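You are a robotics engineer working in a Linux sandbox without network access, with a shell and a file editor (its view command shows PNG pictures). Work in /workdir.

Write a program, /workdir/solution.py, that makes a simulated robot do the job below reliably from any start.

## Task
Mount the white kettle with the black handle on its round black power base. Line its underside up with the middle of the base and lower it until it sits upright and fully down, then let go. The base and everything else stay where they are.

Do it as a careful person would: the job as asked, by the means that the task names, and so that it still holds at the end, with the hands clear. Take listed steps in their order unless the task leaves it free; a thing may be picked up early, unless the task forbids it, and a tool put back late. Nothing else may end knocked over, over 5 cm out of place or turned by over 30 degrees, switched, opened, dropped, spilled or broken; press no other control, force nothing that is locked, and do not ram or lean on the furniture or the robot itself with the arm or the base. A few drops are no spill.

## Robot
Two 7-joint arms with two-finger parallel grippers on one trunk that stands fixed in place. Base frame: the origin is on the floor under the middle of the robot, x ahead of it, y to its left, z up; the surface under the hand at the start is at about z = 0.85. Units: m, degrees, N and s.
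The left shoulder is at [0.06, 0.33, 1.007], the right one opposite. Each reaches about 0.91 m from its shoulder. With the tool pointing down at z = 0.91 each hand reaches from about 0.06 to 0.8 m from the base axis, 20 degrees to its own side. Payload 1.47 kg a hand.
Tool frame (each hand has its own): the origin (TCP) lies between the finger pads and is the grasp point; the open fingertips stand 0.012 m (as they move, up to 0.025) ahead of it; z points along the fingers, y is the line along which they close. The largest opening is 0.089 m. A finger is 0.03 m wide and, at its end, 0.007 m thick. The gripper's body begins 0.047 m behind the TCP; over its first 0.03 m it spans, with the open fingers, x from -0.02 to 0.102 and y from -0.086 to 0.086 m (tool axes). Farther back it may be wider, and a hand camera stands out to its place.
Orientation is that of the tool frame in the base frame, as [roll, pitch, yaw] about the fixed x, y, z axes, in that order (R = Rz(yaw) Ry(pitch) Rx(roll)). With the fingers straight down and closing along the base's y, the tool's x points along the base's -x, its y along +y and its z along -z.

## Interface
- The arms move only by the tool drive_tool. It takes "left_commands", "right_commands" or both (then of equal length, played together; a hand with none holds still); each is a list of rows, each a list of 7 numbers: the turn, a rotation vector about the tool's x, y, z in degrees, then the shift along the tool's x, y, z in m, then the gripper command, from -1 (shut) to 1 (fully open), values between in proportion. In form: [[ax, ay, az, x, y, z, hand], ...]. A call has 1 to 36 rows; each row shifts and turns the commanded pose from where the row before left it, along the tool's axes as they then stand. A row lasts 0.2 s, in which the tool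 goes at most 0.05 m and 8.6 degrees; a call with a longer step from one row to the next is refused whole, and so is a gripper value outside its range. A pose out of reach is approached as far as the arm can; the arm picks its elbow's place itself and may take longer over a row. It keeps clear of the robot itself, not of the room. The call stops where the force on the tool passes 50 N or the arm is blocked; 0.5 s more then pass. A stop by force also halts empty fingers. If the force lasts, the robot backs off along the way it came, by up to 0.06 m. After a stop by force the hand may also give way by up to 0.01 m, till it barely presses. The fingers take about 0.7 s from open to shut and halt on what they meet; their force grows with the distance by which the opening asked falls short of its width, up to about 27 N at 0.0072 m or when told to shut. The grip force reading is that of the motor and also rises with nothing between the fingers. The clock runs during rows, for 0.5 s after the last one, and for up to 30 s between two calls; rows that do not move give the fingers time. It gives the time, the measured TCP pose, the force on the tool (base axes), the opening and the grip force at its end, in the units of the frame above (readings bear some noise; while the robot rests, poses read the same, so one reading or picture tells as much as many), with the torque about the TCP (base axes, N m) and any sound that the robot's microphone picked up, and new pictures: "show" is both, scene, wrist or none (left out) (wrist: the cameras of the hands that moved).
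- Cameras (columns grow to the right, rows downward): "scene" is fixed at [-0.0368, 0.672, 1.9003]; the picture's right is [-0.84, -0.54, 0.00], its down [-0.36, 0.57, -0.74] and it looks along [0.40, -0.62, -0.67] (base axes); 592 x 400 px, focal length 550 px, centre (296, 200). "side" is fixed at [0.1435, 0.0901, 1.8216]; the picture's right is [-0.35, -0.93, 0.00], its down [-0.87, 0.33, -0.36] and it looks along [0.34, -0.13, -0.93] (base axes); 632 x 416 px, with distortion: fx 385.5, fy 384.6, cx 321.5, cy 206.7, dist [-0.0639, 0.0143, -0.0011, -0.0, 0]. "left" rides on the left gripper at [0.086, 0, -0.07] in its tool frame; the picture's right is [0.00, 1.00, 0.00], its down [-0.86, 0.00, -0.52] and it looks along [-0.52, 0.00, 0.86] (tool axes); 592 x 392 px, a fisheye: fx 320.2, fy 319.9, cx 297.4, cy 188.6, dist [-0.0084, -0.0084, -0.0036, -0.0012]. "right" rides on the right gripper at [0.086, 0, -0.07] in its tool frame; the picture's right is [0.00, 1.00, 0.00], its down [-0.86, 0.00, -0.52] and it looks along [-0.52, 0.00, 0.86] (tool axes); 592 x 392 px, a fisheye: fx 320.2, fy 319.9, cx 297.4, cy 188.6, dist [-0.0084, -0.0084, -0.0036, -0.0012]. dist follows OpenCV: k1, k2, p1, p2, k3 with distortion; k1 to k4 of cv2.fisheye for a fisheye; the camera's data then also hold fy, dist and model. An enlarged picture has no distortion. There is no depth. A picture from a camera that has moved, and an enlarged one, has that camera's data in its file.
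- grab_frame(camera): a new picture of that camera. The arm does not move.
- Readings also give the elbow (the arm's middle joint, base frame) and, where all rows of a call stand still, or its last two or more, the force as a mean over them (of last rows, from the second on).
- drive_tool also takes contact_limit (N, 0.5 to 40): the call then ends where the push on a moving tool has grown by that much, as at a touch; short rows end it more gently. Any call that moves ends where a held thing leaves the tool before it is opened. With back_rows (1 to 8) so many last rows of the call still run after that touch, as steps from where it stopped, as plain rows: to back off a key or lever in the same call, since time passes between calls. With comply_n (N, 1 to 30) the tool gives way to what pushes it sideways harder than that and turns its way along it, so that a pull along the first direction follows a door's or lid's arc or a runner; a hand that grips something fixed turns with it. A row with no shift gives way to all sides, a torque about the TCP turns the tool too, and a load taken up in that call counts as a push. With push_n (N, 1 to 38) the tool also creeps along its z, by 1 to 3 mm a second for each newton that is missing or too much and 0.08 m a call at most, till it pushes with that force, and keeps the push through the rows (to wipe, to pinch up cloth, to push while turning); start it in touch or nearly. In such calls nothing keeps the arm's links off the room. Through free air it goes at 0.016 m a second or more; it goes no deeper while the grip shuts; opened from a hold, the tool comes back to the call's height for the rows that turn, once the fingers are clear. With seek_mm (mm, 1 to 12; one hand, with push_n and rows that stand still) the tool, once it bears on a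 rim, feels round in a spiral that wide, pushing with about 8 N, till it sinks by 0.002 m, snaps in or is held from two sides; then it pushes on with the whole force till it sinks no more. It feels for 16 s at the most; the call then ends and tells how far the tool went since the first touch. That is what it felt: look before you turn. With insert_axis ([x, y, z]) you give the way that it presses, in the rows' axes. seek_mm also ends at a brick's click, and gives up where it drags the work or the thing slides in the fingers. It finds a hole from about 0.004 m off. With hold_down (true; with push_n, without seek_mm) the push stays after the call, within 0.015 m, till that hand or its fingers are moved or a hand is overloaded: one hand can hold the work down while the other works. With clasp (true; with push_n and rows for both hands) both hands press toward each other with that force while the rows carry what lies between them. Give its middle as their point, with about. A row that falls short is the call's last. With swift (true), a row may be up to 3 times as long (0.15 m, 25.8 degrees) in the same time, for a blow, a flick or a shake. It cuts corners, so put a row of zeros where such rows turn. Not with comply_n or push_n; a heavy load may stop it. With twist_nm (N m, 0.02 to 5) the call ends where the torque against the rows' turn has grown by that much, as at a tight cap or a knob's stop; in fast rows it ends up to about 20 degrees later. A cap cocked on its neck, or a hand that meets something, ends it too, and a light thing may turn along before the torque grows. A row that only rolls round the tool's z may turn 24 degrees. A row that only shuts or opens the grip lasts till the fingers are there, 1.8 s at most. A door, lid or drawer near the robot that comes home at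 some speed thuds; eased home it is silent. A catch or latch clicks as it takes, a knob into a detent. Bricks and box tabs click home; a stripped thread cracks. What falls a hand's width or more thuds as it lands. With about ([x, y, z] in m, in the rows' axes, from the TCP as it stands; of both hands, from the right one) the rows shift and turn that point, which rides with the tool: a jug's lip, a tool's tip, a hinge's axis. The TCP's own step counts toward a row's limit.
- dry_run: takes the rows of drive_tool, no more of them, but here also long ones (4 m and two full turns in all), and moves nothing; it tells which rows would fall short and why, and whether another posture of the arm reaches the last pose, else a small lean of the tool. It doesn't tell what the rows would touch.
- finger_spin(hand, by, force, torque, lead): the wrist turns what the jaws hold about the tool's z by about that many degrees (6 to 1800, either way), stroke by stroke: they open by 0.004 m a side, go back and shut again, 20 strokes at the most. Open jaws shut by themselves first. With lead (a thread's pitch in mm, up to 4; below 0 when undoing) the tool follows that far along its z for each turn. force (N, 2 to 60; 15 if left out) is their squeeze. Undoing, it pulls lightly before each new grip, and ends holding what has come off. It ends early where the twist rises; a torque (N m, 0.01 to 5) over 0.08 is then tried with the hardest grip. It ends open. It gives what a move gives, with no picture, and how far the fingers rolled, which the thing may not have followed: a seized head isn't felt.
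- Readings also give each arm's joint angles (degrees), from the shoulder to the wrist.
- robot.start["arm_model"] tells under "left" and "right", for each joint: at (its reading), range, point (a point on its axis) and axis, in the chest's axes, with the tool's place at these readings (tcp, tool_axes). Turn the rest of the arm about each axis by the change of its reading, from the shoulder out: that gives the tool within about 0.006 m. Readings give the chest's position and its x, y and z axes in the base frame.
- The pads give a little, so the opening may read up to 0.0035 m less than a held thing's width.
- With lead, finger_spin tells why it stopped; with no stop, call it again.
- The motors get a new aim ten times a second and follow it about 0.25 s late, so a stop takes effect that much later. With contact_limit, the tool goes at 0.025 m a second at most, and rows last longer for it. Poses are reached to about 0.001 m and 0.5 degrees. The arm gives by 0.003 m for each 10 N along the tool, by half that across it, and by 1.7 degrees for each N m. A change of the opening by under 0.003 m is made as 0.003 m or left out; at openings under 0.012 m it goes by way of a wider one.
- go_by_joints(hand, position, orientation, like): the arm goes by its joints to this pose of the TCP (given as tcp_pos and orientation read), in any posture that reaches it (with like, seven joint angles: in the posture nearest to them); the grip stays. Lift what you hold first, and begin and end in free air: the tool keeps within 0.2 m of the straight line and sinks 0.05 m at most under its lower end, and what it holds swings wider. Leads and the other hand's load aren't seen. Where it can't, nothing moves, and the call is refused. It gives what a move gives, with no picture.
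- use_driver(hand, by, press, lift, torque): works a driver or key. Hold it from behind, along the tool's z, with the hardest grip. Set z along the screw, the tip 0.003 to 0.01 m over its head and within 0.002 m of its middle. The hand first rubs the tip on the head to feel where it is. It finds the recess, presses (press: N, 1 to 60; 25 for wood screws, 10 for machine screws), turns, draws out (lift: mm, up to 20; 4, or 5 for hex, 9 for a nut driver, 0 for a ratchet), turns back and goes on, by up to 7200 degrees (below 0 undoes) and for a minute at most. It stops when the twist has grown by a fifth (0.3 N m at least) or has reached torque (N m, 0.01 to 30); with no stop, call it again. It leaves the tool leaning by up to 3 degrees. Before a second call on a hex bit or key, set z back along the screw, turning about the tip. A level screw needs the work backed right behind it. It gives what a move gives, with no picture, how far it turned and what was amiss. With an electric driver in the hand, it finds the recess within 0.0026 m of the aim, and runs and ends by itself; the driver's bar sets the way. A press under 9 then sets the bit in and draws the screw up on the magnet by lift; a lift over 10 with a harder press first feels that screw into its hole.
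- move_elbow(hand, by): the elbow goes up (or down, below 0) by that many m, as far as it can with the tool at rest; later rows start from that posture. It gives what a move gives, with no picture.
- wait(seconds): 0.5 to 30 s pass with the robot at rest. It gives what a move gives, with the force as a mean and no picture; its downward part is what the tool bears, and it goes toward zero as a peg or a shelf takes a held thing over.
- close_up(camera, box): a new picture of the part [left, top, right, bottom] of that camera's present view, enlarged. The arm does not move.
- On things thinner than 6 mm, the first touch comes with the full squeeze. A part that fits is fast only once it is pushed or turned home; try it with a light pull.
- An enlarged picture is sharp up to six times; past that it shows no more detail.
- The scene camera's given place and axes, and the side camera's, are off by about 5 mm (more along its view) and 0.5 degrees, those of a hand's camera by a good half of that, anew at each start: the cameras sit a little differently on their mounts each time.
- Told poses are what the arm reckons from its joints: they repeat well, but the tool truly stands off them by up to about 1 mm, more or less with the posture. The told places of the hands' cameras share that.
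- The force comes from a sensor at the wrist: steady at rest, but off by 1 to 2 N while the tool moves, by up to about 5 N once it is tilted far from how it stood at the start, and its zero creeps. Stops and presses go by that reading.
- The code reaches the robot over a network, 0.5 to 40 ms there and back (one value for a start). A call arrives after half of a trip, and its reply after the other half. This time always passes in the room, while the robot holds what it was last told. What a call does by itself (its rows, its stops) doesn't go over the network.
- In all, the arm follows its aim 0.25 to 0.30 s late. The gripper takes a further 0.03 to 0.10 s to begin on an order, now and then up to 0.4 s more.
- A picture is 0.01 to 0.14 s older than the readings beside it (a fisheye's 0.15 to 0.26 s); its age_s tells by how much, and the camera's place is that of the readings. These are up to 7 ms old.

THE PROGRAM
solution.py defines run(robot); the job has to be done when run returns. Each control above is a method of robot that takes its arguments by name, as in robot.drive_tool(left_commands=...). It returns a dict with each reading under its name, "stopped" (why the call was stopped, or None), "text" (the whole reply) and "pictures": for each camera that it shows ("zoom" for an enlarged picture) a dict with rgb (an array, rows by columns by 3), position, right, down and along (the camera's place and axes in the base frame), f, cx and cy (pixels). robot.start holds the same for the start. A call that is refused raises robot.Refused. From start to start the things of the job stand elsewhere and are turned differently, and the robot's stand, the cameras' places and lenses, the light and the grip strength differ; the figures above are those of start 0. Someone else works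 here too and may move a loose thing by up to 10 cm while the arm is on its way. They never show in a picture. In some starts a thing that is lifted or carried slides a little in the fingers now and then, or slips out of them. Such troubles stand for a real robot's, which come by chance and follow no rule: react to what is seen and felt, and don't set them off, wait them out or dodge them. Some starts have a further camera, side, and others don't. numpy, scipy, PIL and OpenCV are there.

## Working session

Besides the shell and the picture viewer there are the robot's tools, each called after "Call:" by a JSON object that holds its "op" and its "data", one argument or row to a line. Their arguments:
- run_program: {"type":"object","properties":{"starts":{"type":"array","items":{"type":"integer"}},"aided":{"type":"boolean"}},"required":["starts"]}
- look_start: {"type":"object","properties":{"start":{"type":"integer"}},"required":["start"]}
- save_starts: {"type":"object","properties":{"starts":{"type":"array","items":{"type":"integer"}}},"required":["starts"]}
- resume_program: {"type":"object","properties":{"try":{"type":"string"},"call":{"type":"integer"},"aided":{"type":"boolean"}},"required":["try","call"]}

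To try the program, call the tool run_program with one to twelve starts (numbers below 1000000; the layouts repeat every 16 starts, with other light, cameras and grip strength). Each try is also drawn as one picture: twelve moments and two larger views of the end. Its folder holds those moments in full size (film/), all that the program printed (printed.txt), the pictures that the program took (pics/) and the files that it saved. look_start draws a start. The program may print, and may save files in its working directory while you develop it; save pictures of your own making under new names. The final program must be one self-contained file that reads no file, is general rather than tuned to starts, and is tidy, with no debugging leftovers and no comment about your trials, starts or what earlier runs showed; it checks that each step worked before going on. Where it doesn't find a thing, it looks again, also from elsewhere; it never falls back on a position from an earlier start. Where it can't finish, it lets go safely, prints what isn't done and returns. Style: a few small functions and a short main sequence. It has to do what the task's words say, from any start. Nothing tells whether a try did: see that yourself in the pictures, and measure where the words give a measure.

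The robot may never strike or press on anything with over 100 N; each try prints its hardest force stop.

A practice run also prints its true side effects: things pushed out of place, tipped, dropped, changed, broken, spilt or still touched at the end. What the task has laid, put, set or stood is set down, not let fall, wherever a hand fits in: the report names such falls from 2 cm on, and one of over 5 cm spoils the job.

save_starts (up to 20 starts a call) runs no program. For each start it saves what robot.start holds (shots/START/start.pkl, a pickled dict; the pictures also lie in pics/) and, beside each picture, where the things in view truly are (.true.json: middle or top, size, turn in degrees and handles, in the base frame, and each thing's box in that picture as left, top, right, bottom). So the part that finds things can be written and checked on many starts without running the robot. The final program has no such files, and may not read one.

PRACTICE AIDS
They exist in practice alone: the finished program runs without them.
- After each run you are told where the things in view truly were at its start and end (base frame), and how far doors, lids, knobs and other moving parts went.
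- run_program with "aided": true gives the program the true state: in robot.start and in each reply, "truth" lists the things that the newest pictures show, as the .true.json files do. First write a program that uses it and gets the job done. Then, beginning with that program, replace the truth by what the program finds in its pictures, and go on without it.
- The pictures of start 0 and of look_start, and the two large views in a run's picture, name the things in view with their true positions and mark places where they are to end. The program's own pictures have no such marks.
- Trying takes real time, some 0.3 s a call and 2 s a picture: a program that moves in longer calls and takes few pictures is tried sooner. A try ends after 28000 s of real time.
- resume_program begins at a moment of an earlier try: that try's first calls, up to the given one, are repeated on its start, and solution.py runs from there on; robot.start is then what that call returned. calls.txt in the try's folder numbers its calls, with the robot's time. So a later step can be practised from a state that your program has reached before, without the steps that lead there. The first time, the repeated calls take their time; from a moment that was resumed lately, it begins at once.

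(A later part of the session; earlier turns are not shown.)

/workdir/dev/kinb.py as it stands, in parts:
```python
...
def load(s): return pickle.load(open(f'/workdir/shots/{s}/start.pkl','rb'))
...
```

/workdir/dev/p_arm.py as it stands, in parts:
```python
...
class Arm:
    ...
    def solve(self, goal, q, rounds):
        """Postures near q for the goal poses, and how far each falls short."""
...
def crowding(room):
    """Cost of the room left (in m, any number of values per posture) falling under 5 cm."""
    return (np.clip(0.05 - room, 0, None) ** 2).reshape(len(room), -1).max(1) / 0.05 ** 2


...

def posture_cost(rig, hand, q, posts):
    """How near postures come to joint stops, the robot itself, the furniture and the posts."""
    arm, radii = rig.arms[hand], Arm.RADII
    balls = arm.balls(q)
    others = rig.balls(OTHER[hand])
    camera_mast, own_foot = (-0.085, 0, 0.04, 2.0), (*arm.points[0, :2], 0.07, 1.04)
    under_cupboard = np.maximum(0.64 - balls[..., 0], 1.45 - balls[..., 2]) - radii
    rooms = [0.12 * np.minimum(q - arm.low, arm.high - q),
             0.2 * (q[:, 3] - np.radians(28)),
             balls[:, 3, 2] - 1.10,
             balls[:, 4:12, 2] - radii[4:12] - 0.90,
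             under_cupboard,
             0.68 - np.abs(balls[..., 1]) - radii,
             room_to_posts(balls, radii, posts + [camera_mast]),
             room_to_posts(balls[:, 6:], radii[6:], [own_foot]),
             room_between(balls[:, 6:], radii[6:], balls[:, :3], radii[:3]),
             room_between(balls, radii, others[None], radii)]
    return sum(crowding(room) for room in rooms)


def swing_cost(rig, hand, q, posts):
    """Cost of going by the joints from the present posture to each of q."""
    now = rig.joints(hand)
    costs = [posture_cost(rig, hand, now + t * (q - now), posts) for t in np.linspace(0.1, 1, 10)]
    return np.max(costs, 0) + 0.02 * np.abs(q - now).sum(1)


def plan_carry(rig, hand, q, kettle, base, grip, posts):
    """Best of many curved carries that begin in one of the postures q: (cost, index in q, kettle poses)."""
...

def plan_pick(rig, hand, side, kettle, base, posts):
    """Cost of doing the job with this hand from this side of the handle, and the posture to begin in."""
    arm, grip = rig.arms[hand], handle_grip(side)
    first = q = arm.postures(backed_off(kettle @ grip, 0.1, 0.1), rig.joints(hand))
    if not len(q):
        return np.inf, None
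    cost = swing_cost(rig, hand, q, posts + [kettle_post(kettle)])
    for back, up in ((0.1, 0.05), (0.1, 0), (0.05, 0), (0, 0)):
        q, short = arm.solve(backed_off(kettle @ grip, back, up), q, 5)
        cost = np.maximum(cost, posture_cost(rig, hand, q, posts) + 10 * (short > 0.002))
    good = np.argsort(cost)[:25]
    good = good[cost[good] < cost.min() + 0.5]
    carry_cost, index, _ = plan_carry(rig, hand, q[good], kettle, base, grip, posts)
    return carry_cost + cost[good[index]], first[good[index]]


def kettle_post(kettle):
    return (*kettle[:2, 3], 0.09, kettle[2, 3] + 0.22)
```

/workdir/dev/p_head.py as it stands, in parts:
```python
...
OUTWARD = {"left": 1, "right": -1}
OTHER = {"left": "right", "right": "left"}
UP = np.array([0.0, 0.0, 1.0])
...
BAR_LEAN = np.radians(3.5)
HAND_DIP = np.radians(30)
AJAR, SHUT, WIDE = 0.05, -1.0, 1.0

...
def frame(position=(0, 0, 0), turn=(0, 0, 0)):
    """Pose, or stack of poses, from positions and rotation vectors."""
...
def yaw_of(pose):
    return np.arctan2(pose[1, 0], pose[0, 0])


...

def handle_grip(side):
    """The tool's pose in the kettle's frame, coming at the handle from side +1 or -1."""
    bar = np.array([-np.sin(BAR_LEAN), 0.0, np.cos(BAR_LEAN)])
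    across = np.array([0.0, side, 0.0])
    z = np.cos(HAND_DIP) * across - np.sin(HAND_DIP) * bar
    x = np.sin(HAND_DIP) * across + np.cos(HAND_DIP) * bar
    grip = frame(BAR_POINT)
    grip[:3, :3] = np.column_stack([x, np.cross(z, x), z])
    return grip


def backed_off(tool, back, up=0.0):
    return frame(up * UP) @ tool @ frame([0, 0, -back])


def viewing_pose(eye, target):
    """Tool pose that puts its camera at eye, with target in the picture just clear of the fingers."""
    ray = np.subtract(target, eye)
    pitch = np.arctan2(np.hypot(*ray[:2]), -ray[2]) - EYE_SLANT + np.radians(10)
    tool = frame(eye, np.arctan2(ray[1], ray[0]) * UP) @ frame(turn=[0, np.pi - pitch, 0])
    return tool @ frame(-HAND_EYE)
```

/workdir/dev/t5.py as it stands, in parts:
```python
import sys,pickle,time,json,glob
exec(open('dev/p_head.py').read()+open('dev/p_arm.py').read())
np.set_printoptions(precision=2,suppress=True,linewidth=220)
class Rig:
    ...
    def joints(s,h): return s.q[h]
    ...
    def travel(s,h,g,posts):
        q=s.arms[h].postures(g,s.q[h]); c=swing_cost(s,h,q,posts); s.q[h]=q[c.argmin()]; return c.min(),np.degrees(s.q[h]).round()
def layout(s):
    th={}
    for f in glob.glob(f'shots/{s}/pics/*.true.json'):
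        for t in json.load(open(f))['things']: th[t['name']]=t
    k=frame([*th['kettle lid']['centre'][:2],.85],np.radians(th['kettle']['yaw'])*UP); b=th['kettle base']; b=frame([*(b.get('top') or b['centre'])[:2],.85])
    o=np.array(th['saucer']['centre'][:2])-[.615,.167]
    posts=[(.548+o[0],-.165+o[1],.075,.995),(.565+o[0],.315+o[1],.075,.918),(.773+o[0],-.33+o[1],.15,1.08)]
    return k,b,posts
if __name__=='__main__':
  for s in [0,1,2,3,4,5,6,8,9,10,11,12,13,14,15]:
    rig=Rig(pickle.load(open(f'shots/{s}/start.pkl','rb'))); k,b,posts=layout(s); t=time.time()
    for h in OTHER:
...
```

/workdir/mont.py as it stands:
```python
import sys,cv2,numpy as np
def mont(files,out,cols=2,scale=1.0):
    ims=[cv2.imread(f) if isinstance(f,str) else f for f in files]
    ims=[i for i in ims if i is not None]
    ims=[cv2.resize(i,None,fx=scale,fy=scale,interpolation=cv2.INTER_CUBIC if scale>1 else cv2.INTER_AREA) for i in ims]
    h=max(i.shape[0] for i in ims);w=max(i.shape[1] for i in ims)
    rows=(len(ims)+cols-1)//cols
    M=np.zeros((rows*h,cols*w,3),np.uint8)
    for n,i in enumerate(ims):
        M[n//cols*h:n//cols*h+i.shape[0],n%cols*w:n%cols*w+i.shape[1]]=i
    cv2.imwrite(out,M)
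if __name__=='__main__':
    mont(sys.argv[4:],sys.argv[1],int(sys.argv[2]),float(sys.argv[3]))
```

```bash
cd /workdir; cat > dev/t7.py <<'EOF'
import sys
exec(open('dev/t5.py').read().split("if __name__")[0])
src=open('dev/p_arm.py').read()
names='limits elbowbend elbowz low cupboard side posts foot self other'.split()
exec(src[src.index('def posture_cost'):src.index('def swing_cost')].replace('def posture_cost','def parts').replace('sum(crowding(room) for room in rooms)','np.array([crowding(room) for room in rooms]).T'))
def desc(c): return {n:round(float(x),2) for n,x in zip(names,c) if x>0.05}
for s,h,side in [(1,'left',1),(6,'left',1),(9,'left',1),(9,'left',-1),(9,'right',1),(9,'right',-1),(10,'left',1),(10,'right',1),(10,'left',-1),(10,'right',-1)]:
    rig=Rig(pickle.load(open(f'shots/{s}/start.pkl','rb'))); k,b,posts=layout(s)
    for hh in OTHER: rig.travel(hh,viewing_pose([.14,.2*OUTWARD[hh],1.33],[.7,.1*OUTWARD[hh],.85]),posts)
    o=OTHER[h]; rig.travel(o,viewing_pose([.42,.40*OUTWARD[o],1.33],[.48,0,.9]),posts)
    c,q=plan_pick(rig,h,side,k,b,posts)
    print(s,h,side,round(c,2),None if q is None else np.degrees(q).round())
    if q is None: continue
    arm=rig.arms[h]; grip=handle_grip(side); now=rig.joints(h)
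    print('  swing',desc(parts(rig,h,now+np.linspace(.1,1,10)[:,None]*(q-now),posts+[kettle_post(k)]).max(0)))
    q=q[None]
    for back, up in ((0.1, 0.05), (0.1, 0), (0.05, 0), (0, 0)):
        q, short = arm.solve(backed_off(k @ grip, back, up), q, 5); print('  ',back,up,short.round(3),desc(parts(rig,h,q,posts)[0]))
    c,i,route=plan_carry(rig,h,q,k,b,grip,posts); P=[];sh=[]
    for r in route:
        q,short=arm.solve(r@grip,q,4); P.append(parts(rig,h,q,posts)[0]); sh.append(short[0])
    print('  carry',round(c,2),desc(np.max(P,0)),max(sh).round(3),np.degrees(yaw_of(route[-1])-yaw_of(k)).round(),np.degrees(q).round())
EOF
python3 dev/t7.py
```

```text
1 left 1 2.19 [ 59. -31.  31. 134. -47.  70. 102.]
  swing {'posts': 1.88}
   0.1 0.05 [0.] {'posts': 1.88}
   0.1 0 [0.] {'posts': 1.88}
   0.05 0 [0.] {'posts': 0.26}
   0 0 [0.] {}
  carry 0.17 {'posts': 0.1} 0.001 -28.0 [[  44.   33.  -26.   83. -101.  -18.  112.]]
6 left 1 2.13 [ -12.   48.   62.   51.   -1.  150. -127.]
  swing {'posts': 0.13}
   0.1 0.05 [0.] {}
   0.1 0 [0.] {}
   0.05 0 [0.] {}
   0 0 [0.] {}
  carry 1.86 {'posts': 0.5} 0.0 -240.0 [[-19.  25.  62. 111.  63.  12. -92.]]
9 left 1 15.33 [   9.   53.   23.   23.   -8.  166. -164.]
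  swing {'limits': 0.3, 'elbowbend': 1.85, 'cupboard': 0.25, 'posts': 1.17}
   0.1 0.05 [0.] {}
   0.1 0 [0.] {}
   0.05 0 [0.] {}
   0 0 [0.] {'limits': 0.06}
  carry 11.83 {'limits': 1.0} 0.5 -189.0 [[   8.   41.   11.   76.  -92.   -3. -175.]]
9 left -1 2.85 [  35.  -70.    9.  148.  156.  -50. -146.]
  swing {}
   0.1 0.05 [0.] {'limits': 0.06, 'elbowz': 0.21}
   0.1 0 [0.] {'limits': 0.17, 'elbowz': 0.91, 'foot': 0.66, 'self': 0.81}
   0.05 0 [0.] {'limits': 0.26, 'foot': 0.5, 'self': 1.29}
   0 0 [0.] {'limits': 0.25, 'foot': 1.05, 'self': 1.0}
  carry 0.3 {'limits': 0.06, 'foot': 0.07, 'self': 0.15} 0.0 -12.0 [[  6.  49.  -2.  62.  59.  20. -70.]]
9 right 1 inf None
9 right -1 10.6 [ 84.  36.  11.  59. -65. 100. 106.]
  swing {'posts': 0.16, 'other': 8.6}
   0.1 0.05 [0.] {'posts': 0.1, 'other': 6.81}
   0.1 0 [0.] {'posts': 0.1, 'other': 8.69}
   0.05 0 [0.] {'other': 4.1}
   0 0 [0.] {'other': 1.09}
  carry 1.8 {'elbowbend': 0.22, 'elbowz': 1.38, 'posts': 0.07, 'other': 1.69} 0.0 60.0 [[ 22.  73.  50.  36. -45.  23.   1.]]
10 left 1 inf None
10 right 1 1.16 [ 14.  53.  44.  39.  26. 108. -98.]
  swing {'elbowbend': 0.06}
   0.1 0.05 [0.] {}
   0.1 0 [0.] {}
   0.05 0 [0.] {}
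   0 0 [0.] {}
  carry 0.88 {'posts': 0.67} 0.0 -119.0 [[ 14.  52.   4.  59.  41.  14. -54.]]
10 left -1 1.16 [   7.  -64.   -4.  147. -154.  -43.  142.]
  swing {}
   0.1 0.05 [0.] {}
   0.1 0 [0.] {'limits': 0.12, 'foot': 0.17, 'self': 0.57}
   0.05 0 [0.] {'limits': 0.14, 'foot': 0.39, 'self': 0.56}
   0 0 [0.] {'limits': 0.09, 'foot': 0.3, 'self': 0.18}
  carry 0.06 {} 0.0 26.0 [[ 16.  37.  -6.  81. -64.   7.  68.]]
10 right -1 5.7 [ 77.  43.  25.  48. -73. 119. 111.]
  swing {'posts': 0.1, 'other': 5.26}
   0.1 0.05 [0.] {'other': 3.24}
   0.1 0 [0.] {'other': 4.08}
   0.05 0 [0.] {'other': 1.19}
   0 0 [0.] {'other': 0.18}
  carry 0.17 {'other': 0.08} 0.0 44.0 [[ 22.  57.  25.  51. -74.  28.  66.]]
```

```bash
cd /workdir; python3 mont.py v/a.png 3 1 shots/0/pics/000_scene.png shots/3/pics/000_scene.png shots/9/pics/000_scene.png shots/10/pics/000_scene.png shots/12/pics/000_scene.png shots/14/pics/000_scene.png; ls runs/006_start1 runs/006_start1/pics runs/006_start1/film; python3 -c "
import json
for t in json.load(open('shots/0/pics/000_scene.true.json'))['things']: print(t)
"
```

```text
runs/006_start1:
calls.txt
film
film.png
pics
printed.txt
solution.py

runs/006_start1/film:
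00_0s.png
01_10s.png
02_10s.png
03_18s.png
04_23s.png
05_29s.png
06_29s.png
07_30s.png
08_33s.png
09_37s.png
10_37s.png
11_37s.png

runs/006_start1/pics:
000_left.json
000_left.png
000_right.json
000_right.png
000_scene.json
000_scene.png
000_side.json
000_side.png
024_scene.json
024_scene.png
025_left.json
025_left.png
025_scene.json
025_scene.png
027_left.json
027_left.png
027_scene.json
027_scene.png
{'name': 'kettle', 'centre': [0.343, -0.019, 0.948], 'size': [0.219, 0.156, 0.196], 'yaw': 58.0, 'tilt': 0, 'foot_top_z': [0.85, 1.046], 'handles': [[0.392, 0.06, 0.963]], 'box': [275, 227, 366, 312]}
{'name': 'kettle base', 'top': [0.808, 0.049, 0.867], 'size': [0.02, 0.02], 'yaw': -166.0}
{'name': 'kettle lid', 'centre': [0.327, -0.043, 1.049], 'handles': [[0.319, -0.057, 1.072]], 'moves': 'turns', 'axis': [-0.85, 0.53, 0.0], 'pivot': [0.358, 0.006, 1.049], 'now': -0.0, 'shut_open': [0.0, 82.0], 'box': [302, 224, 360, 266]}
{'name': 'kettle switch', 'centre': [0.437, -0.05, 0.872], 'handles': [[0.442, -0.05, 0.876]], 'moves': 'turns', 'axis': [0.03, 1.0, 0.0], 'pivot': [0.398, -0.048, 0.872], 'now': -0.0, 'shut_open': [0.0, 14.0]}
{'name': 'measuring jug', 'centre': [0.548, -0.215, 0.922], 'size': [0.173, 0.12, 0.145], 'yaw': -90.0, 'tilt': 0, 'foot_top_z': [0.85, 0.995], 'handles': [[0.548, -0.295, 0.93]], 'box': [283, 170, 310, 201]}
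{'name': 'rice bowl', 'centre': [0.565, 0.265, 0.884], 'size': [0.15, 0.148, 0.068], 'yaw': -90.0, 'tilt': 0, 'foot_top_z': [0.85, 0.918], 'box': [121, 305, 194, 369]}
{'name': 'saucer', 'centre': [0.615, 0.117, 0.86], 'size': [0.15, 0.148, 0.02], 'yaw': -90.0, 'tilt': 0, 'foot_top_z': [0.85, 0.87], 'box': [157, 267, 221, 316]}
{'name': 'electric pot heat dial', 'centre': [0.643, -0.38, 0.902], 'handles': [[0.644, -0.38, 0.902]], 'moves': 'turns', 'axis': [-1.0, 0.0, 0.0], 'pivot': [0.653, -0.38, 0.902], 'now': 210.0, 'shut_open': [210.0, 0.0], 'box': [287, 159, 298, 172]}
{'name': 'kitchen scale tare button', 'centre': [0.725, 0.175, 0.869], 'handles': [[0.725, 0.175, 0.871]], 'moves': 'slides', 'axis': [0.0, 0.0, -1.0], 'now': -0.0, 'shut_open': [0.0, 0.002], 'box': [134, 284, 141, 291]}
{'name': 'teaspoon', 'centre': [0.535, 0.505, 0.857], 'size': [0.14, 0.029, 0.014], 'yaw': -68.0, 'tilt': 0, 'foot_top_z': [0.85, 0.864], 'handles': [[0.528, 0.523, 0.857]]}
```

View /workdir/v/a.png

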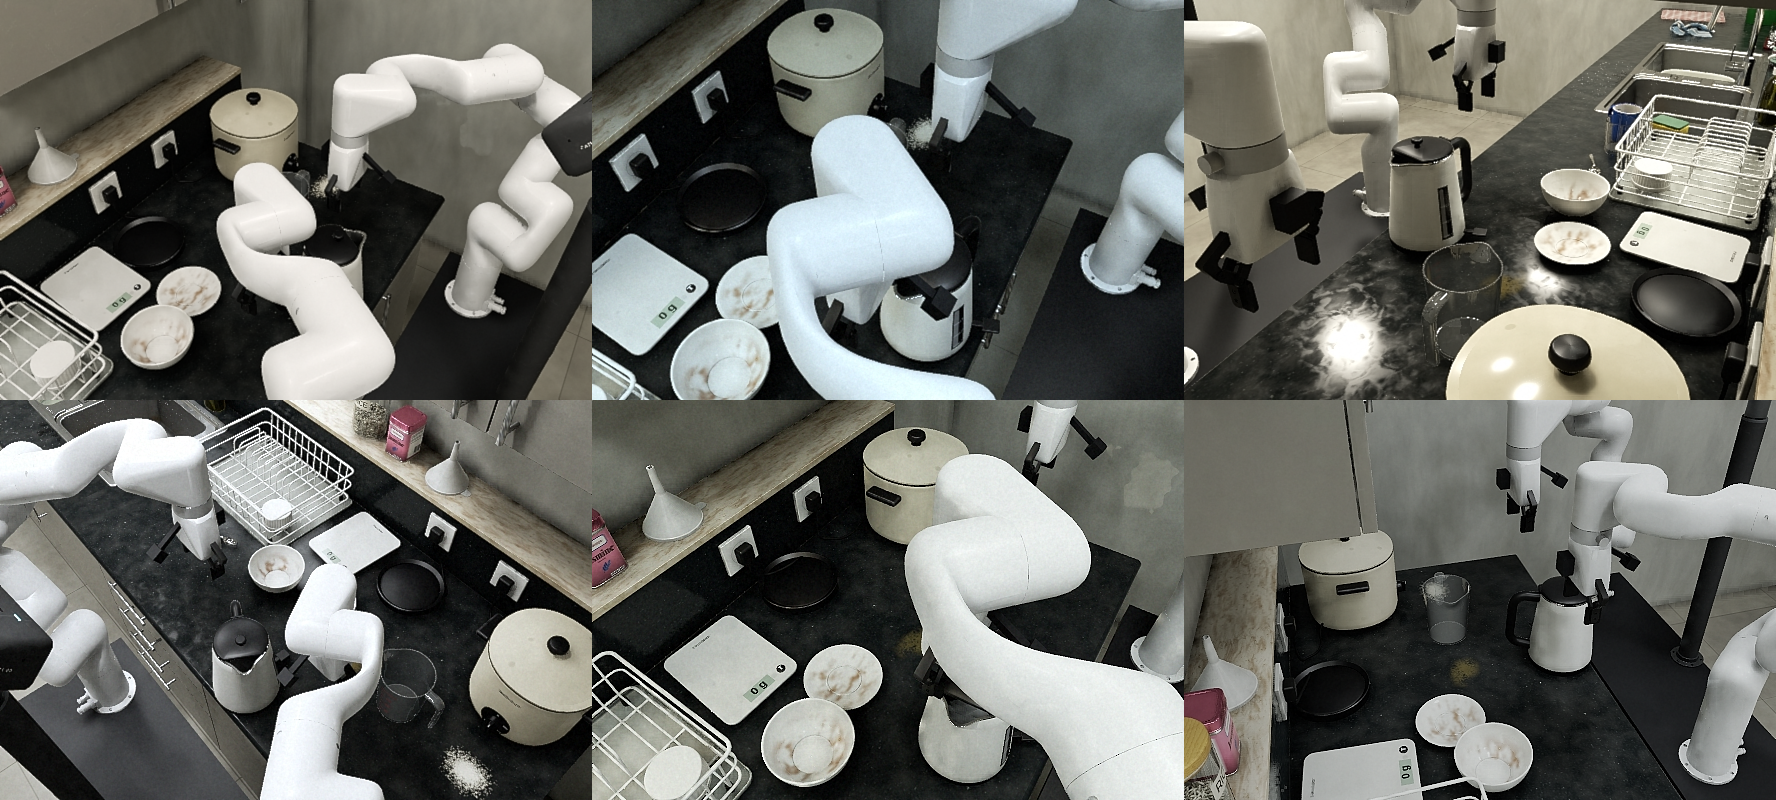

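View /workdir/runs/006_start1/film.png

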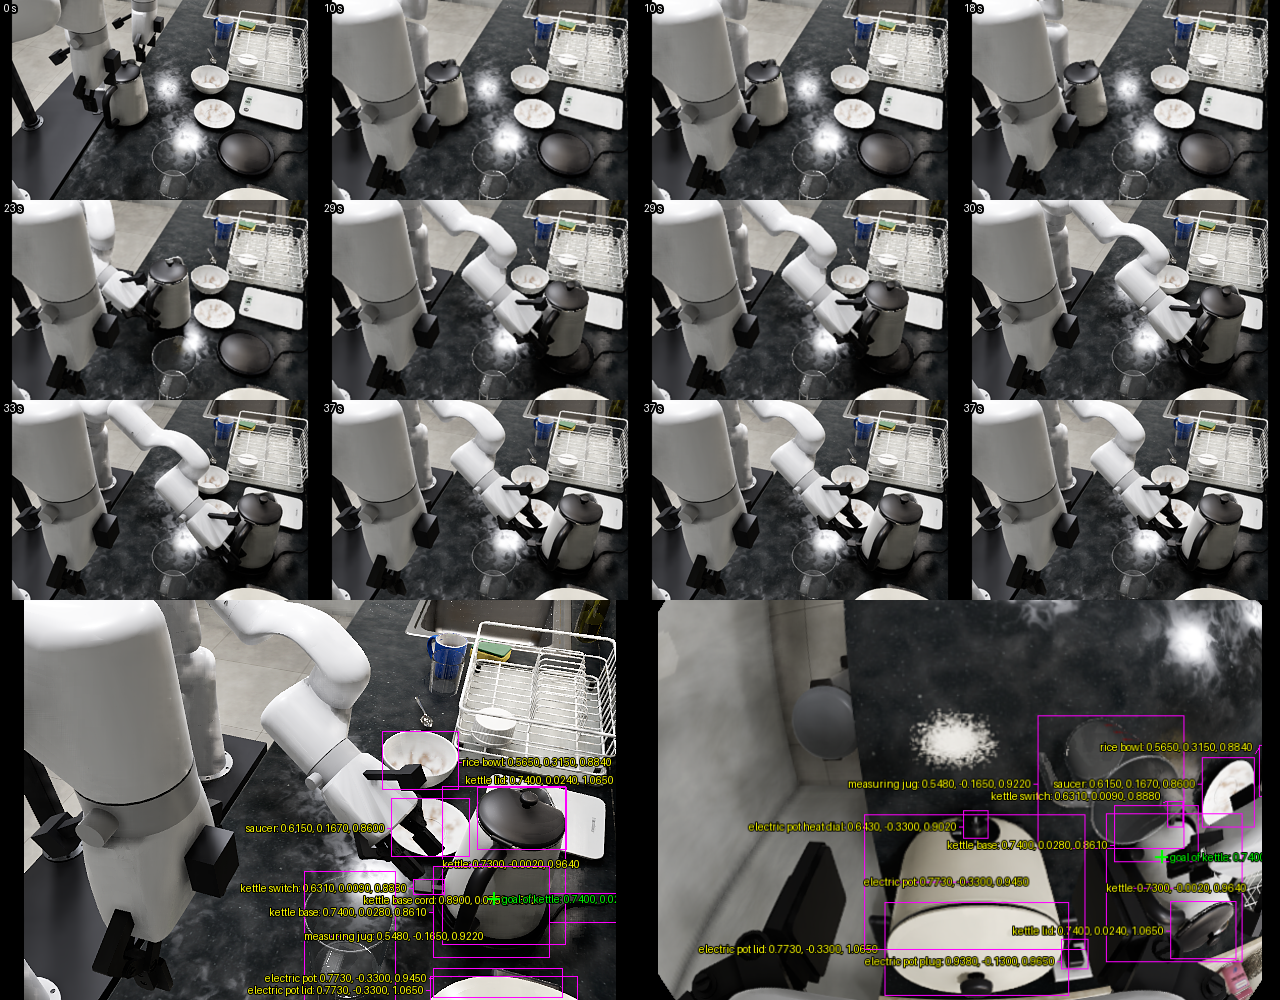

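```bash
cd /workdir; cat > dev/t8.py <<'EOF'
exec(open('dev/t5.py').read().split("if __name__")[0])
np.set_printoptions(precision=3)
for s in [0,1,2,3,4,5,6,8,9,10,11,12,13,14,15]:
    k,b,posts=layout(s); o=np.array(posts[0][:2])-[.548,-.165]
    print(s,o,k[:2,3]-o,b[:2,3]-o,round(np.degrees(yaw_of(k))))
EOF
python3 dev/t8.py; cat runs/006_start5/printed.txt | tail -n 30
```

```text
0 [ 0.   -0.05] [0.327 0.007] [0.808 0.099] 58
1 [0. 0.] [0.302 0.079] [0.74  0.028] -94
2 [0. 0.] [0.42  0.131] [0.74  0.028] -88
3 [ 0.   -0.05] [0.33  0.068] [0.815 0.026] -101
4 [0.   0.05] [0.353 0.095] [0.833 0.009] -171
5 [0.   0.05] [0.307 0.091] [0.74  0.028] 7
6 [-0.05  0.  ] [0.363 0.073] [ 0.742 -0.036] 83
8 [-0.05  0.05] [0.29  0.028] [ 0.823 -0.002] 5
9 [0.   0.05] [0.331 0.08 ] [0.846 0.089] 77
10 [ 0.   -0.05] [0.308 0.118] [0.82  0.061] 60
11 [0.05 0.05] [0.342 0.108] [0.85  0.031] -54
12 [-0.05  0.  ] [0.367 0.144] [0.86 0.02] -84
13 [-0.05  0.05] [0.307 0.062] [0.74  0.028] 35
14 [0. 0.] [0.303 0.014] [ 0.859 -0.003] -18
15 [0.05 0.  ] [0.369 0.084] [0.794 0.04 ] 0
right at [ 0.38 -0.08  1.2 ] err 0.0009 F [-0.5, 0.0, -0.2] T [0.0, -0.08, 0.0] q [41.5, -7.6, -3.1, 86.5, -0.4, 101.1, -141.6] w 0.0887
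right at [ 0.45 -0.35  1.2 ] err 0.0015 F [-0.2, -0.2, -0.3] T [0.04, -0.03, 0.0] q [39.3, -14.2, -33.7, 89.8, -7.9, 102.0, -175.4] w 0.0887
left at [0.33 0.2  1.22] err 0.0006 F [-0.1, 0.2, -0.2] T [-0.03, -0.03, -0.01] q [67.3, -29.9, -25.0, 98.2, -12.9, 108.9, -139.0] w 0.0887
plan 36.02004294775523 -1 -40.0
grip 0.0444 0.0 [-1.1, -1.1, 0.0] [0.05, -0.09, 0.15]
0 None [ -60  -23   35  140   66   96 -129] [ -65  -24   40  139   67   98 -130] 1.294 0.0014 [-0.9, -1.3, 0.5]
2 None [ -54  -22   47  145   78   82 -129] [ -59  -25   51  145   80   86 -130] 1.2921 0.0015 [-1.1, -1.1, 0.3]
grip 0.0 23.3 [-0.9, -1.0, 0.4] [0.11, -0.07, 0.14]
3 None [ -52  -27   42  142   77   88 -124] [ -58  -30   47  142   79   91 -125] 1.2861 0.0002 [-0.8, -1.1, 0.0]
every row is in reach
5 None [ -56  -18   48  136   77   79 -121] [ -63  -21   53  136   79   82 -122] 1.296 0.0007 [-1.0, -1.2, 0.4]
7 None [ -57   -8   52  130   76   69 -118] [ -67  -11   61  130   78   71 -119] 1.302 0.0003 [-1.0, -1.0, 0.0]
9 None [ -56    2   55  124   73   57 -115] [ -69    2   68  124   72   56 -114] 1.2991 0.0007 [-0.8, -0.6, 0.2]
11 None [ -55   11   59  119   68   45 -110] [ -62   15   67  119   64   43 -108] 1.2891 0.0003 [-1.1, -0.4, 0.1]
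13 None [ -48   19   56  112   63   36 -104] [ -53   22   63  113   59   34 -102] 1.275 0.0007 [-0.8, -0.6, 0.2]
15 None [-41  25  52 106  58  30 -98] [-45  28  58 107  54  27 -97] 1.2579 0.0013 [-0.7, 0.4, 0.1]
17 None [-34  30  48 100  55  23 -93] [-37  32  52 100  50  21 -90] 1.2431 0.0012 [-1.1, 0.6, -0.1]
19 None [-26  35  42  92  50  19 -86] [-28  36  46  93  46  17 -83] 1.2249 0.0012 [-1.0, 0.3, 0.1]
21 None [-17  39  36  85  45  15 -77] [-19  40  39  85  41  14 -75] 1.2091 0.0012 [-0.8, 0.5, 0.2]
   K ([0.359, 0.059, 0.948], -2.0, 0, [0.85, 1.046]) None
left at [0.82 0.17 0.97] err 0.0007 F [-1.0, 0.0, 0.2] T [-0.01, -0.07, 0.09] q [-19.1, 43.5, 39.9, 85.7, 46.9, 11.2, -83.0] w 0.0
   K ([0.359, 0.059, 0.948], -2.0, 0, [0.85, 1.046]) None
grip 0.0447 0.1 [-0.8, 0.1, 0.1] [-0.01, -0.06, 0.06]
left at [0.75 0.23 1.02] err 0.0014 F [-0.5, 0.1, -0.1] T [-0.03, -0.06, 0.04] q [-37.5, 28.0, 50.5, 102.3, 56.6, 15.9, -89.9] w 0.0447
   K ([0.359, 0.059, 0.948], -2.0, 0, [0.85, 1.046]) None
```

```bash
cd /workdir; python3 - <<'EOF'
import re
s=open('dev/p_head.py').read()
s=s.replace("HAND_DIP = np.radians(30)\n","")
s=s.replace('''def handle_grip(side):
    """The tool's pose in the kettle's frame, coming at the handle from side +1 or -1."""
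''','''def handle_grip(side, dip):
    """The tool's pose in the kettle's frame, coming at the handle from side +1 or -1 and from above."""
''').replace('HAND_DIP','dip')
open('dev/p_head.py','w').write(s)
s=open('dev/p_arm.py').read()
s=s.replace('def plan_pick(rig, hand, side, kettle, base, posts):','def plan_pick(rig, hand, grip, kettle, base, posts):')
s=s.replace("arm, grip = rig.arms[hand], handle_grip(side)","arm = rig.arms[hand]")
s=s.replace("backed_off(kettle @ grip, 0.1, 0.1)","backed_off(kettle @ grip, 0.06, 0.13)").replace("((0.1, 0.05), (0.1, 0), (0.05, 0), (0, 0))","((0.06, 0.06), (0.06, 0), (0, 0))")
open('dev/p_arm.py','w').write(s)
EOF
cat > dev/t9.py <<'EOF'
import sys,os
os.environ['OMP_NUM_THREADS']='1'; os.environ['OPENBLAS_NUM_THREADS']='1'
exec(open('dev/t5.py').read().split("if __name__")[0])
rng=np.random.default_rng(int(sys.argv[1])); st=pickle.load(open('shots/1/start.pkl','rb'))
for n in range(int(sys.argv[2])):
    o=rng.choice([-.05,0,.05],2); kp=rng.uniform([.28,-.03],[.44,.17])+o; bp=rng.uniform([.72,-.05],[.87,.11])+o; th=rng.uniform(-180,180)
    k=frame([*kp,.85],np.radians(th)*UP); b=frame([*bp,.85])
    posts=[(.548+o[0],-.165+o[1],.075,.995),(.565+o[0],.315+o[1],.075,.918),(.773+o[0],-.33+o[1],.15,1.08)]
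    rig=Rig(st)
    for h in OTHER: rig.travel(h,viewing_pose([.14,.2*OUTWARD[h],1.33],[.7,.1*OUTWARD[h],.85]),posts)
    home=dict(rig.q); out=[]
    for h in OTHER:
        ob=OTHER[h]; rig.q=dict(home); r=rig.travel(ob,viewing_pose([.33,.50*OUTWARD[ob],1.36],[.55,0,.9]),posts)
        if n==0: print(r)
        for side in (-1,1):
          for dip in (20,30,45):
            out.append(plan_pick(rig,h,handle_grip(side,np.radians(dip)),k,b,posts)[0])
    out=np.array(out).reshape(2,2,3)
    print('%5d'%th,kp,bp,'best per dip',out.min((0,1)),'L-,L+,R-,R+',out.min(2).ravel(),flush=True)
EOF
(python3 dev/t9.py 1 30 > /tmp/a1.txt &  python3 dev/t9.py 2 30 > /tmp/a2.txt; wait); cat /tmp/a1.txt /tmp/a2.txt | sort -n
```

```text
 -159 [ 0.28 -0.08] [ 0.79 -0.08] best per dip [1.5  0.86 0.14] L-,L+,R-,R+ [ inf 0.14 0.86 2.68]
 -148 [0.27 0.15] [0.72 0.11] best per dip [0.25 0.19 0.18] L-,L+,R-,R+ [0.77 0.27 0.18  inf]
 -142 [0.48 0.01] [ 0.87 -0.08] best per dip [0.31 0.2  0.21] L-,L+,R-,R+ [ inf 0.2  0.21 2.78]
 -132 [0.41 0.04] [0.84 0.03] best per dip [0.61 0.39 0.19] L-,L+,R-,R+ [ inf 0.19 0.23 1.66]
 -126 [0.46 0.03] [0.89 0.03] best per dip [0.24 0.21 0.16] L-,L+,R-,R+ [ inf 0.16 1.14 0.22]
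 -125 [ 0.34 -0.03] [ 0.87 -0.01] best per dip [0.41 0.18 0.16] L-,L+,R-,R+ [ inf 0.16 0.23 0.21]
 -110 [0.24 0.2 ] [0.75 0.11] best per dip [0.7  0.26 0.25] L-,L+,R-,R+ [0.55 0.7  0.25 0.49]
 -109 [0.43 0.18] [0.82 0.09] best per dip [0.47 0.33 0.19] L-,L+,R-,R+ [ inf 0.19  inf 0.23]
 -109 [0.44 0.09] [0.83 0.02] best per dip [0.26 0.23 0.17] L-,L+,R-,R+ [ inf 0.17 0.51 0.24]
 -104 [0.28 0.15] [ 0.81 -0.04] best per dip [0.59 0.38 0.29] L-,L+,R-,R+ [0.47 0.57 0.29 3.16]
 -103 [0.47 0.15] [0.81 0.12] best per dip [0.3  0.23 0.13] L-,L+,R-,R+ [ inf 0.13  inf 0.19]
 -102 [0.31 0.16] [0.72 0.08] best per dip [0.4  0.22 0.17] L-,L+,R-,R+ [0.38 0.17 0.26 0.24]
  -98 [0.42 0.14] [0.85 0.15] best per dip [0.19 0.17 0.15] L-,L+,R-,R+ [ inf 0.15  inf 0.37]
  -93 [0.42 0.1 ] [0.87 0.09] best per dip [0.3  0.18 0.18] L-,L+,R-,R+ [ inf 0.18  inf 0.3 ]
  -78 [0.28 0.05] [0.83 0.03] best per dip [0.56 0.28 0.17] L-,L+,R-,R+ [0.43 0.24 0.41 0.17]
  -77 [ 0.36 -0.03] [0.79 0.11] best per dip [0.63 0.53 0.37] L-,L+,R-,R+ [ inf 0.37 2.27 0.96]
  -71 [ 0.33 -0.  ] [0.8  0.02] best per dip [0.74 0.45 0.28] L-,L+,R-,R+ [1.18 0.31  inf 0.28]
  -65 [0.34 0.19] [0.79 0.06] best per dip [0.35 0.42 0.35] L-,L+,R-,R+ [0.35 0.36  inf 0.35]
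  -48 [0.35 0.08] [0.73 0.06] best per dip [0.34 0.36 0.3 ] L-,L+,R-,R+ [0.32 0.39  inf 0.3 ]
  -47 [0.36 0.12] [0.72 0.02] best per dip [0.32 0.41 0.25] L-,L+,R-,R+ [0.32 0.26  inf 0.25]
  -42 [0.49 0.07] [0.82 0.  ] best per dip [0.55 0.41 0.19] L-,L+,R-,R+ [ inf 0.36  inf 0.19]
  -34 [ 0.46 -0.02] [ 0.84 -0.08] best per dip [1.24 1.59 3.7 ] L-,L+,R-,R+ [1.24  inf  inf 3.7 ]
  -33 [0.47 0.06] [0.9 0. ] best per dip [2.03 1.04 3.  ] L-,L+,R-,R+ [1.19 1.04  inf 1.05]
  -28 [0.26 0.1 ] [0.67 0.04] best per dip [0.33 0.21 0.18] L-,L+,R-,R+ [0.18 0.73  inf 0.95]
  -27 [ 0.43 -0.  ] [ 0.86 -0.  ] best per dip [3.98 3.56 3.55] L-,L+,R-,R+ [3.55  inf  inf 4.8 ]
  -24 [ 0.38 -0.  ] [0.83 0.  ] best per dip [0.42 0.36 0.37] L-,L+,R-,R+ [0.36  inf  inf 0.64]
  -15 [0.25 0.1 ] [0.73 0.11] best per dip [0.21 0.19 0.18] L-,L+,R-,R+ [0.18 0.29  inf 0.22]
  -10 [0.29 0.09] [0.85 0.04] best per dip [0.66 0.38 0.26] L-,L+,R-,R+ [0.26 0.41  inf 0.29]
   -6 [0.38 0.08] [ 0.86 -0.08] best per dip [0.49 2.27 2.09] L-,L+,R-,R+ [0.49  inf  inf 2.09]
(np.float64(0.13874262986506306), array([ 62., -34., -48.,  71.,  -3., 114., 127.]))
(np.float64(0.13874262986506306), array([ 62., -34., -48.,  71.,  -3., 114., 127.]))
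(np.float64(0.1392394744114193), array([ 55., -30., -49.,  71.,   2., 114., 122.]))
(np.float64(0.1392394744114193), array([ 55., -30., -49.,  71.,   2., 114., 122.]))
   13 [0.3  0.13] [0.67 0.12] best per dip [0.15 0.12 0.11] L-,L+,R-,R+ [0.11 0.32  inf 0.22]
   27 [ 0.26 -0.02] [ 0.72 -0.05] best per dip [0.31 0.27 0.13] L-,L+,R-,R+ [0.13  inf 0.27 0.63]
   37 [0.42 0.18] [0.83 0.16] best per dip [0.2  0.2  0.19] L-,L+,R-,R+ [0.19  inf  inf  inf]
   40 [0.37 0.14] [0.79 0.09] best per dip [0.67 0.4  0.3 ] L-,L+,R-,R+ [0.3   inf  inf 1.31]
   41 [0.47 0.18] [0.78 0.16] best per dip [0.78 0.76 0.76] L-,L+,R-,R+ [0.76  inf  inf  inf]
   54 [0.32 0.07] [0.78 0.05] best per dip [1.62 0.41 0.51] L-,L+,R-,R+ [0.41 1.75 0.63 1.21]
   60 [ 0.45 -0.02] [0.8  0.02] best per dip [0.34 0.23 0.22] L-,L+,R-,R+ [0.22  inf 0.32  inf]
   61 [ 0.33 -0.01] [0.72 0.1 ] best per dip [0.85 0.21 0.2 ] L-,L+,R-,R+ [0.2   inf 0.34 0.3 ]
   65 [0.44 0.05] [0.86 0.1 ] best per dip [0.25 0.17 0.15] L-,L+,R-,R+ [0.15  inf 1.11  inf]
   82 [0.38 0.08] [ 0.78 -0.  ] best per dip [1.33 0.22 0.25] L-,L+,R-,R+ [0.36 0.68 0.22  inf]
   84 [0.29 0.08] [0.8  0.02] best per dip [0.57 0.49 0.21] L-,L+,R-,R+ [5.69 0.44 0.21  inf]
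   85 [0.39 0.03] [0.91 0.01] best per dip [ 2.08  0.62 10.35] L-,L+,R-,R+ [ 0.62 12.65  1.48   inf]
   91 [0.27 0.14] [0.75 0.03] best per dip [0.39 0.37 0.35] L-,L+,R-,R+ [0.98 0.35 0.56  inf]
   94 [0.37 0.07] [0.78 0.04] best per dip [0.23 0.19 0.2 ] L-,L+,R-,R+ [0.35 1.37 0.19  inf]
   99 [0.31 0.04] [0.8  0.09] best per dip [0.35 0.26 0.21] L-,L+,R-,R+ [0.26 0.35 0.21  inf]
  102 [0.32 0.03] [0.71 0.15] best per dip [0.4  0.32 0.25] L-,L+,R-,R+ [0.27 0.34 0.25  inf]
  108 [0.36 0.06] [ 0.79 -0.07] best per dip [0.28 0.24 0.23] L-,L+,R-,R+ [0.26 0.39 0.23  inf]
  109 [0.37 0.04] [ 0.83 -0.03] best per dip [0.21 0.17 0.14] L-,L+,R-,R+ [0.17 0.25 0.14  inf]
  119 [0.36 0.04] [ 0.79 -0.1 ] best per dip [0.37 0.29 0.25] L-,L+,R-,R+ [0.29 2.3  0.25  inf]
  120 [0.24 0.06] [0.74 0.04] best per dip [0.27 0.23 0.23] L-,L+,R-,R+ [1.72 0.23 1.7   inf]
  126 [0.36 0.01] [0.73 0.  ] best per dip [0.22 0.15 0.13] L-,L+,R-,R+ [0.21 0.2  0.13  inf]
  148 [0.25 0.12] [0.77 0.08] best per dip [1.3  1.03 0.29] L-,L+,R-,R+ [0.38 0.79 0.29  inf]
  150 [0.3  0.09] [0.84 0.05] best per dip [0.27 0.19 0.18] L-,L+,R-,R+ [0.23 0.18 0.19  inf]
  150 [0.35 0.14] [0.72 0.11] best per dip [0.22 0.18 0.16] L-,L+,R-,R+ [0.22 0.17 0.16  inf]
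  150 [0.35 0.18] [0.78 0.1 ] best per dip [0.24 0.22 0.19] L-,L+,R-,R+ [0.31 0.19 0.24  inf]
  157 [0.35 0.02] [ 0.81 -0.02] best per dip [0.22 0.18 0.15] L-,L+,R-,R+ [0.27 0.16 0.15  inf]
  158 [0.34 0.07] [0.72 0.01] best per dip [0.32 0.18 0.15] L-,L+,R-,R+ [0.27 0.17 0.15  inf]
  168 [0.32 0.01] [ 0.84 -0.08] best per dip [1.14 0.32 0.38] L-,L+,R-,R+ [0.32 0.45 0.42  inf]
  169 [0.45 0.13] [0.81 0.03] best per dip [0.24 0.24 0.18] L-,L+,R-,R+ [0.34 0.48 0.18  inf]
  170 [ 0.39 -0.03] [ 0.9  -0.04] best per dip [0.42 0.44 0.41] L-,L+,R-,R+ [10.7   0.42  0.41  1.02]
  173 [0.37 0.07] [ 0.81 -0.02] best per dip [0.38 0.35 0.18] L-,L+,R-,R+ [0.33 0.18 0.2   inf]
```

```bash
cd /workdir; ls runs/006_start6/pics; python3 mont.py v/a.png 2 1.2 runs/006_start1/pics/025_left.png runs/006_start1/pics/027_left.png $(ls runs/006_start6/pics/02*_left.png); cat runs/006_start1/pics/025_left.json; cat runs/006_start1/calls.txt | cut -c1-200 | tail -n 12
```

```text
000_left.json
000_left.png
000_right.json
000_right.png
000_scene.json
000_scene.png
024_scene.json
024_scene.png
025_left.json
025_left.png
025_scene.json
025_scene.png
027_left.json
027_left.png
027_scene.json
027_scene.png
{"position": [0.6794, -0.0828, 1.0994], "right": [-0.3453, -0.9384, -0.011], "down": [-0.8183, 0.3068, -0.4859], "along": [0.4594, -0.1588, -0.8739], "f": 320.2, "cx": 297.4, "cy": 188.6, "fy": 319.9, "dist": [-0.0084, -0.0084, -0.0036, -0.0012], "model": "fisheye", "age_s": 0.212}12 22.3 s drive_tool
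13 23.3 s drive_tool
14 24.2 s drive_tool
15 25.2 s drive_tool
16 26.2 s drive_tool
17 27.5 s drive_tool
18 28.6 s drive_tool
19 30.4 s drive_tool
20 30.4 s grab_frame
21 32.7 s drive_tool
22 35.3 s drive_tool
23 37.0 s drive_tool
```

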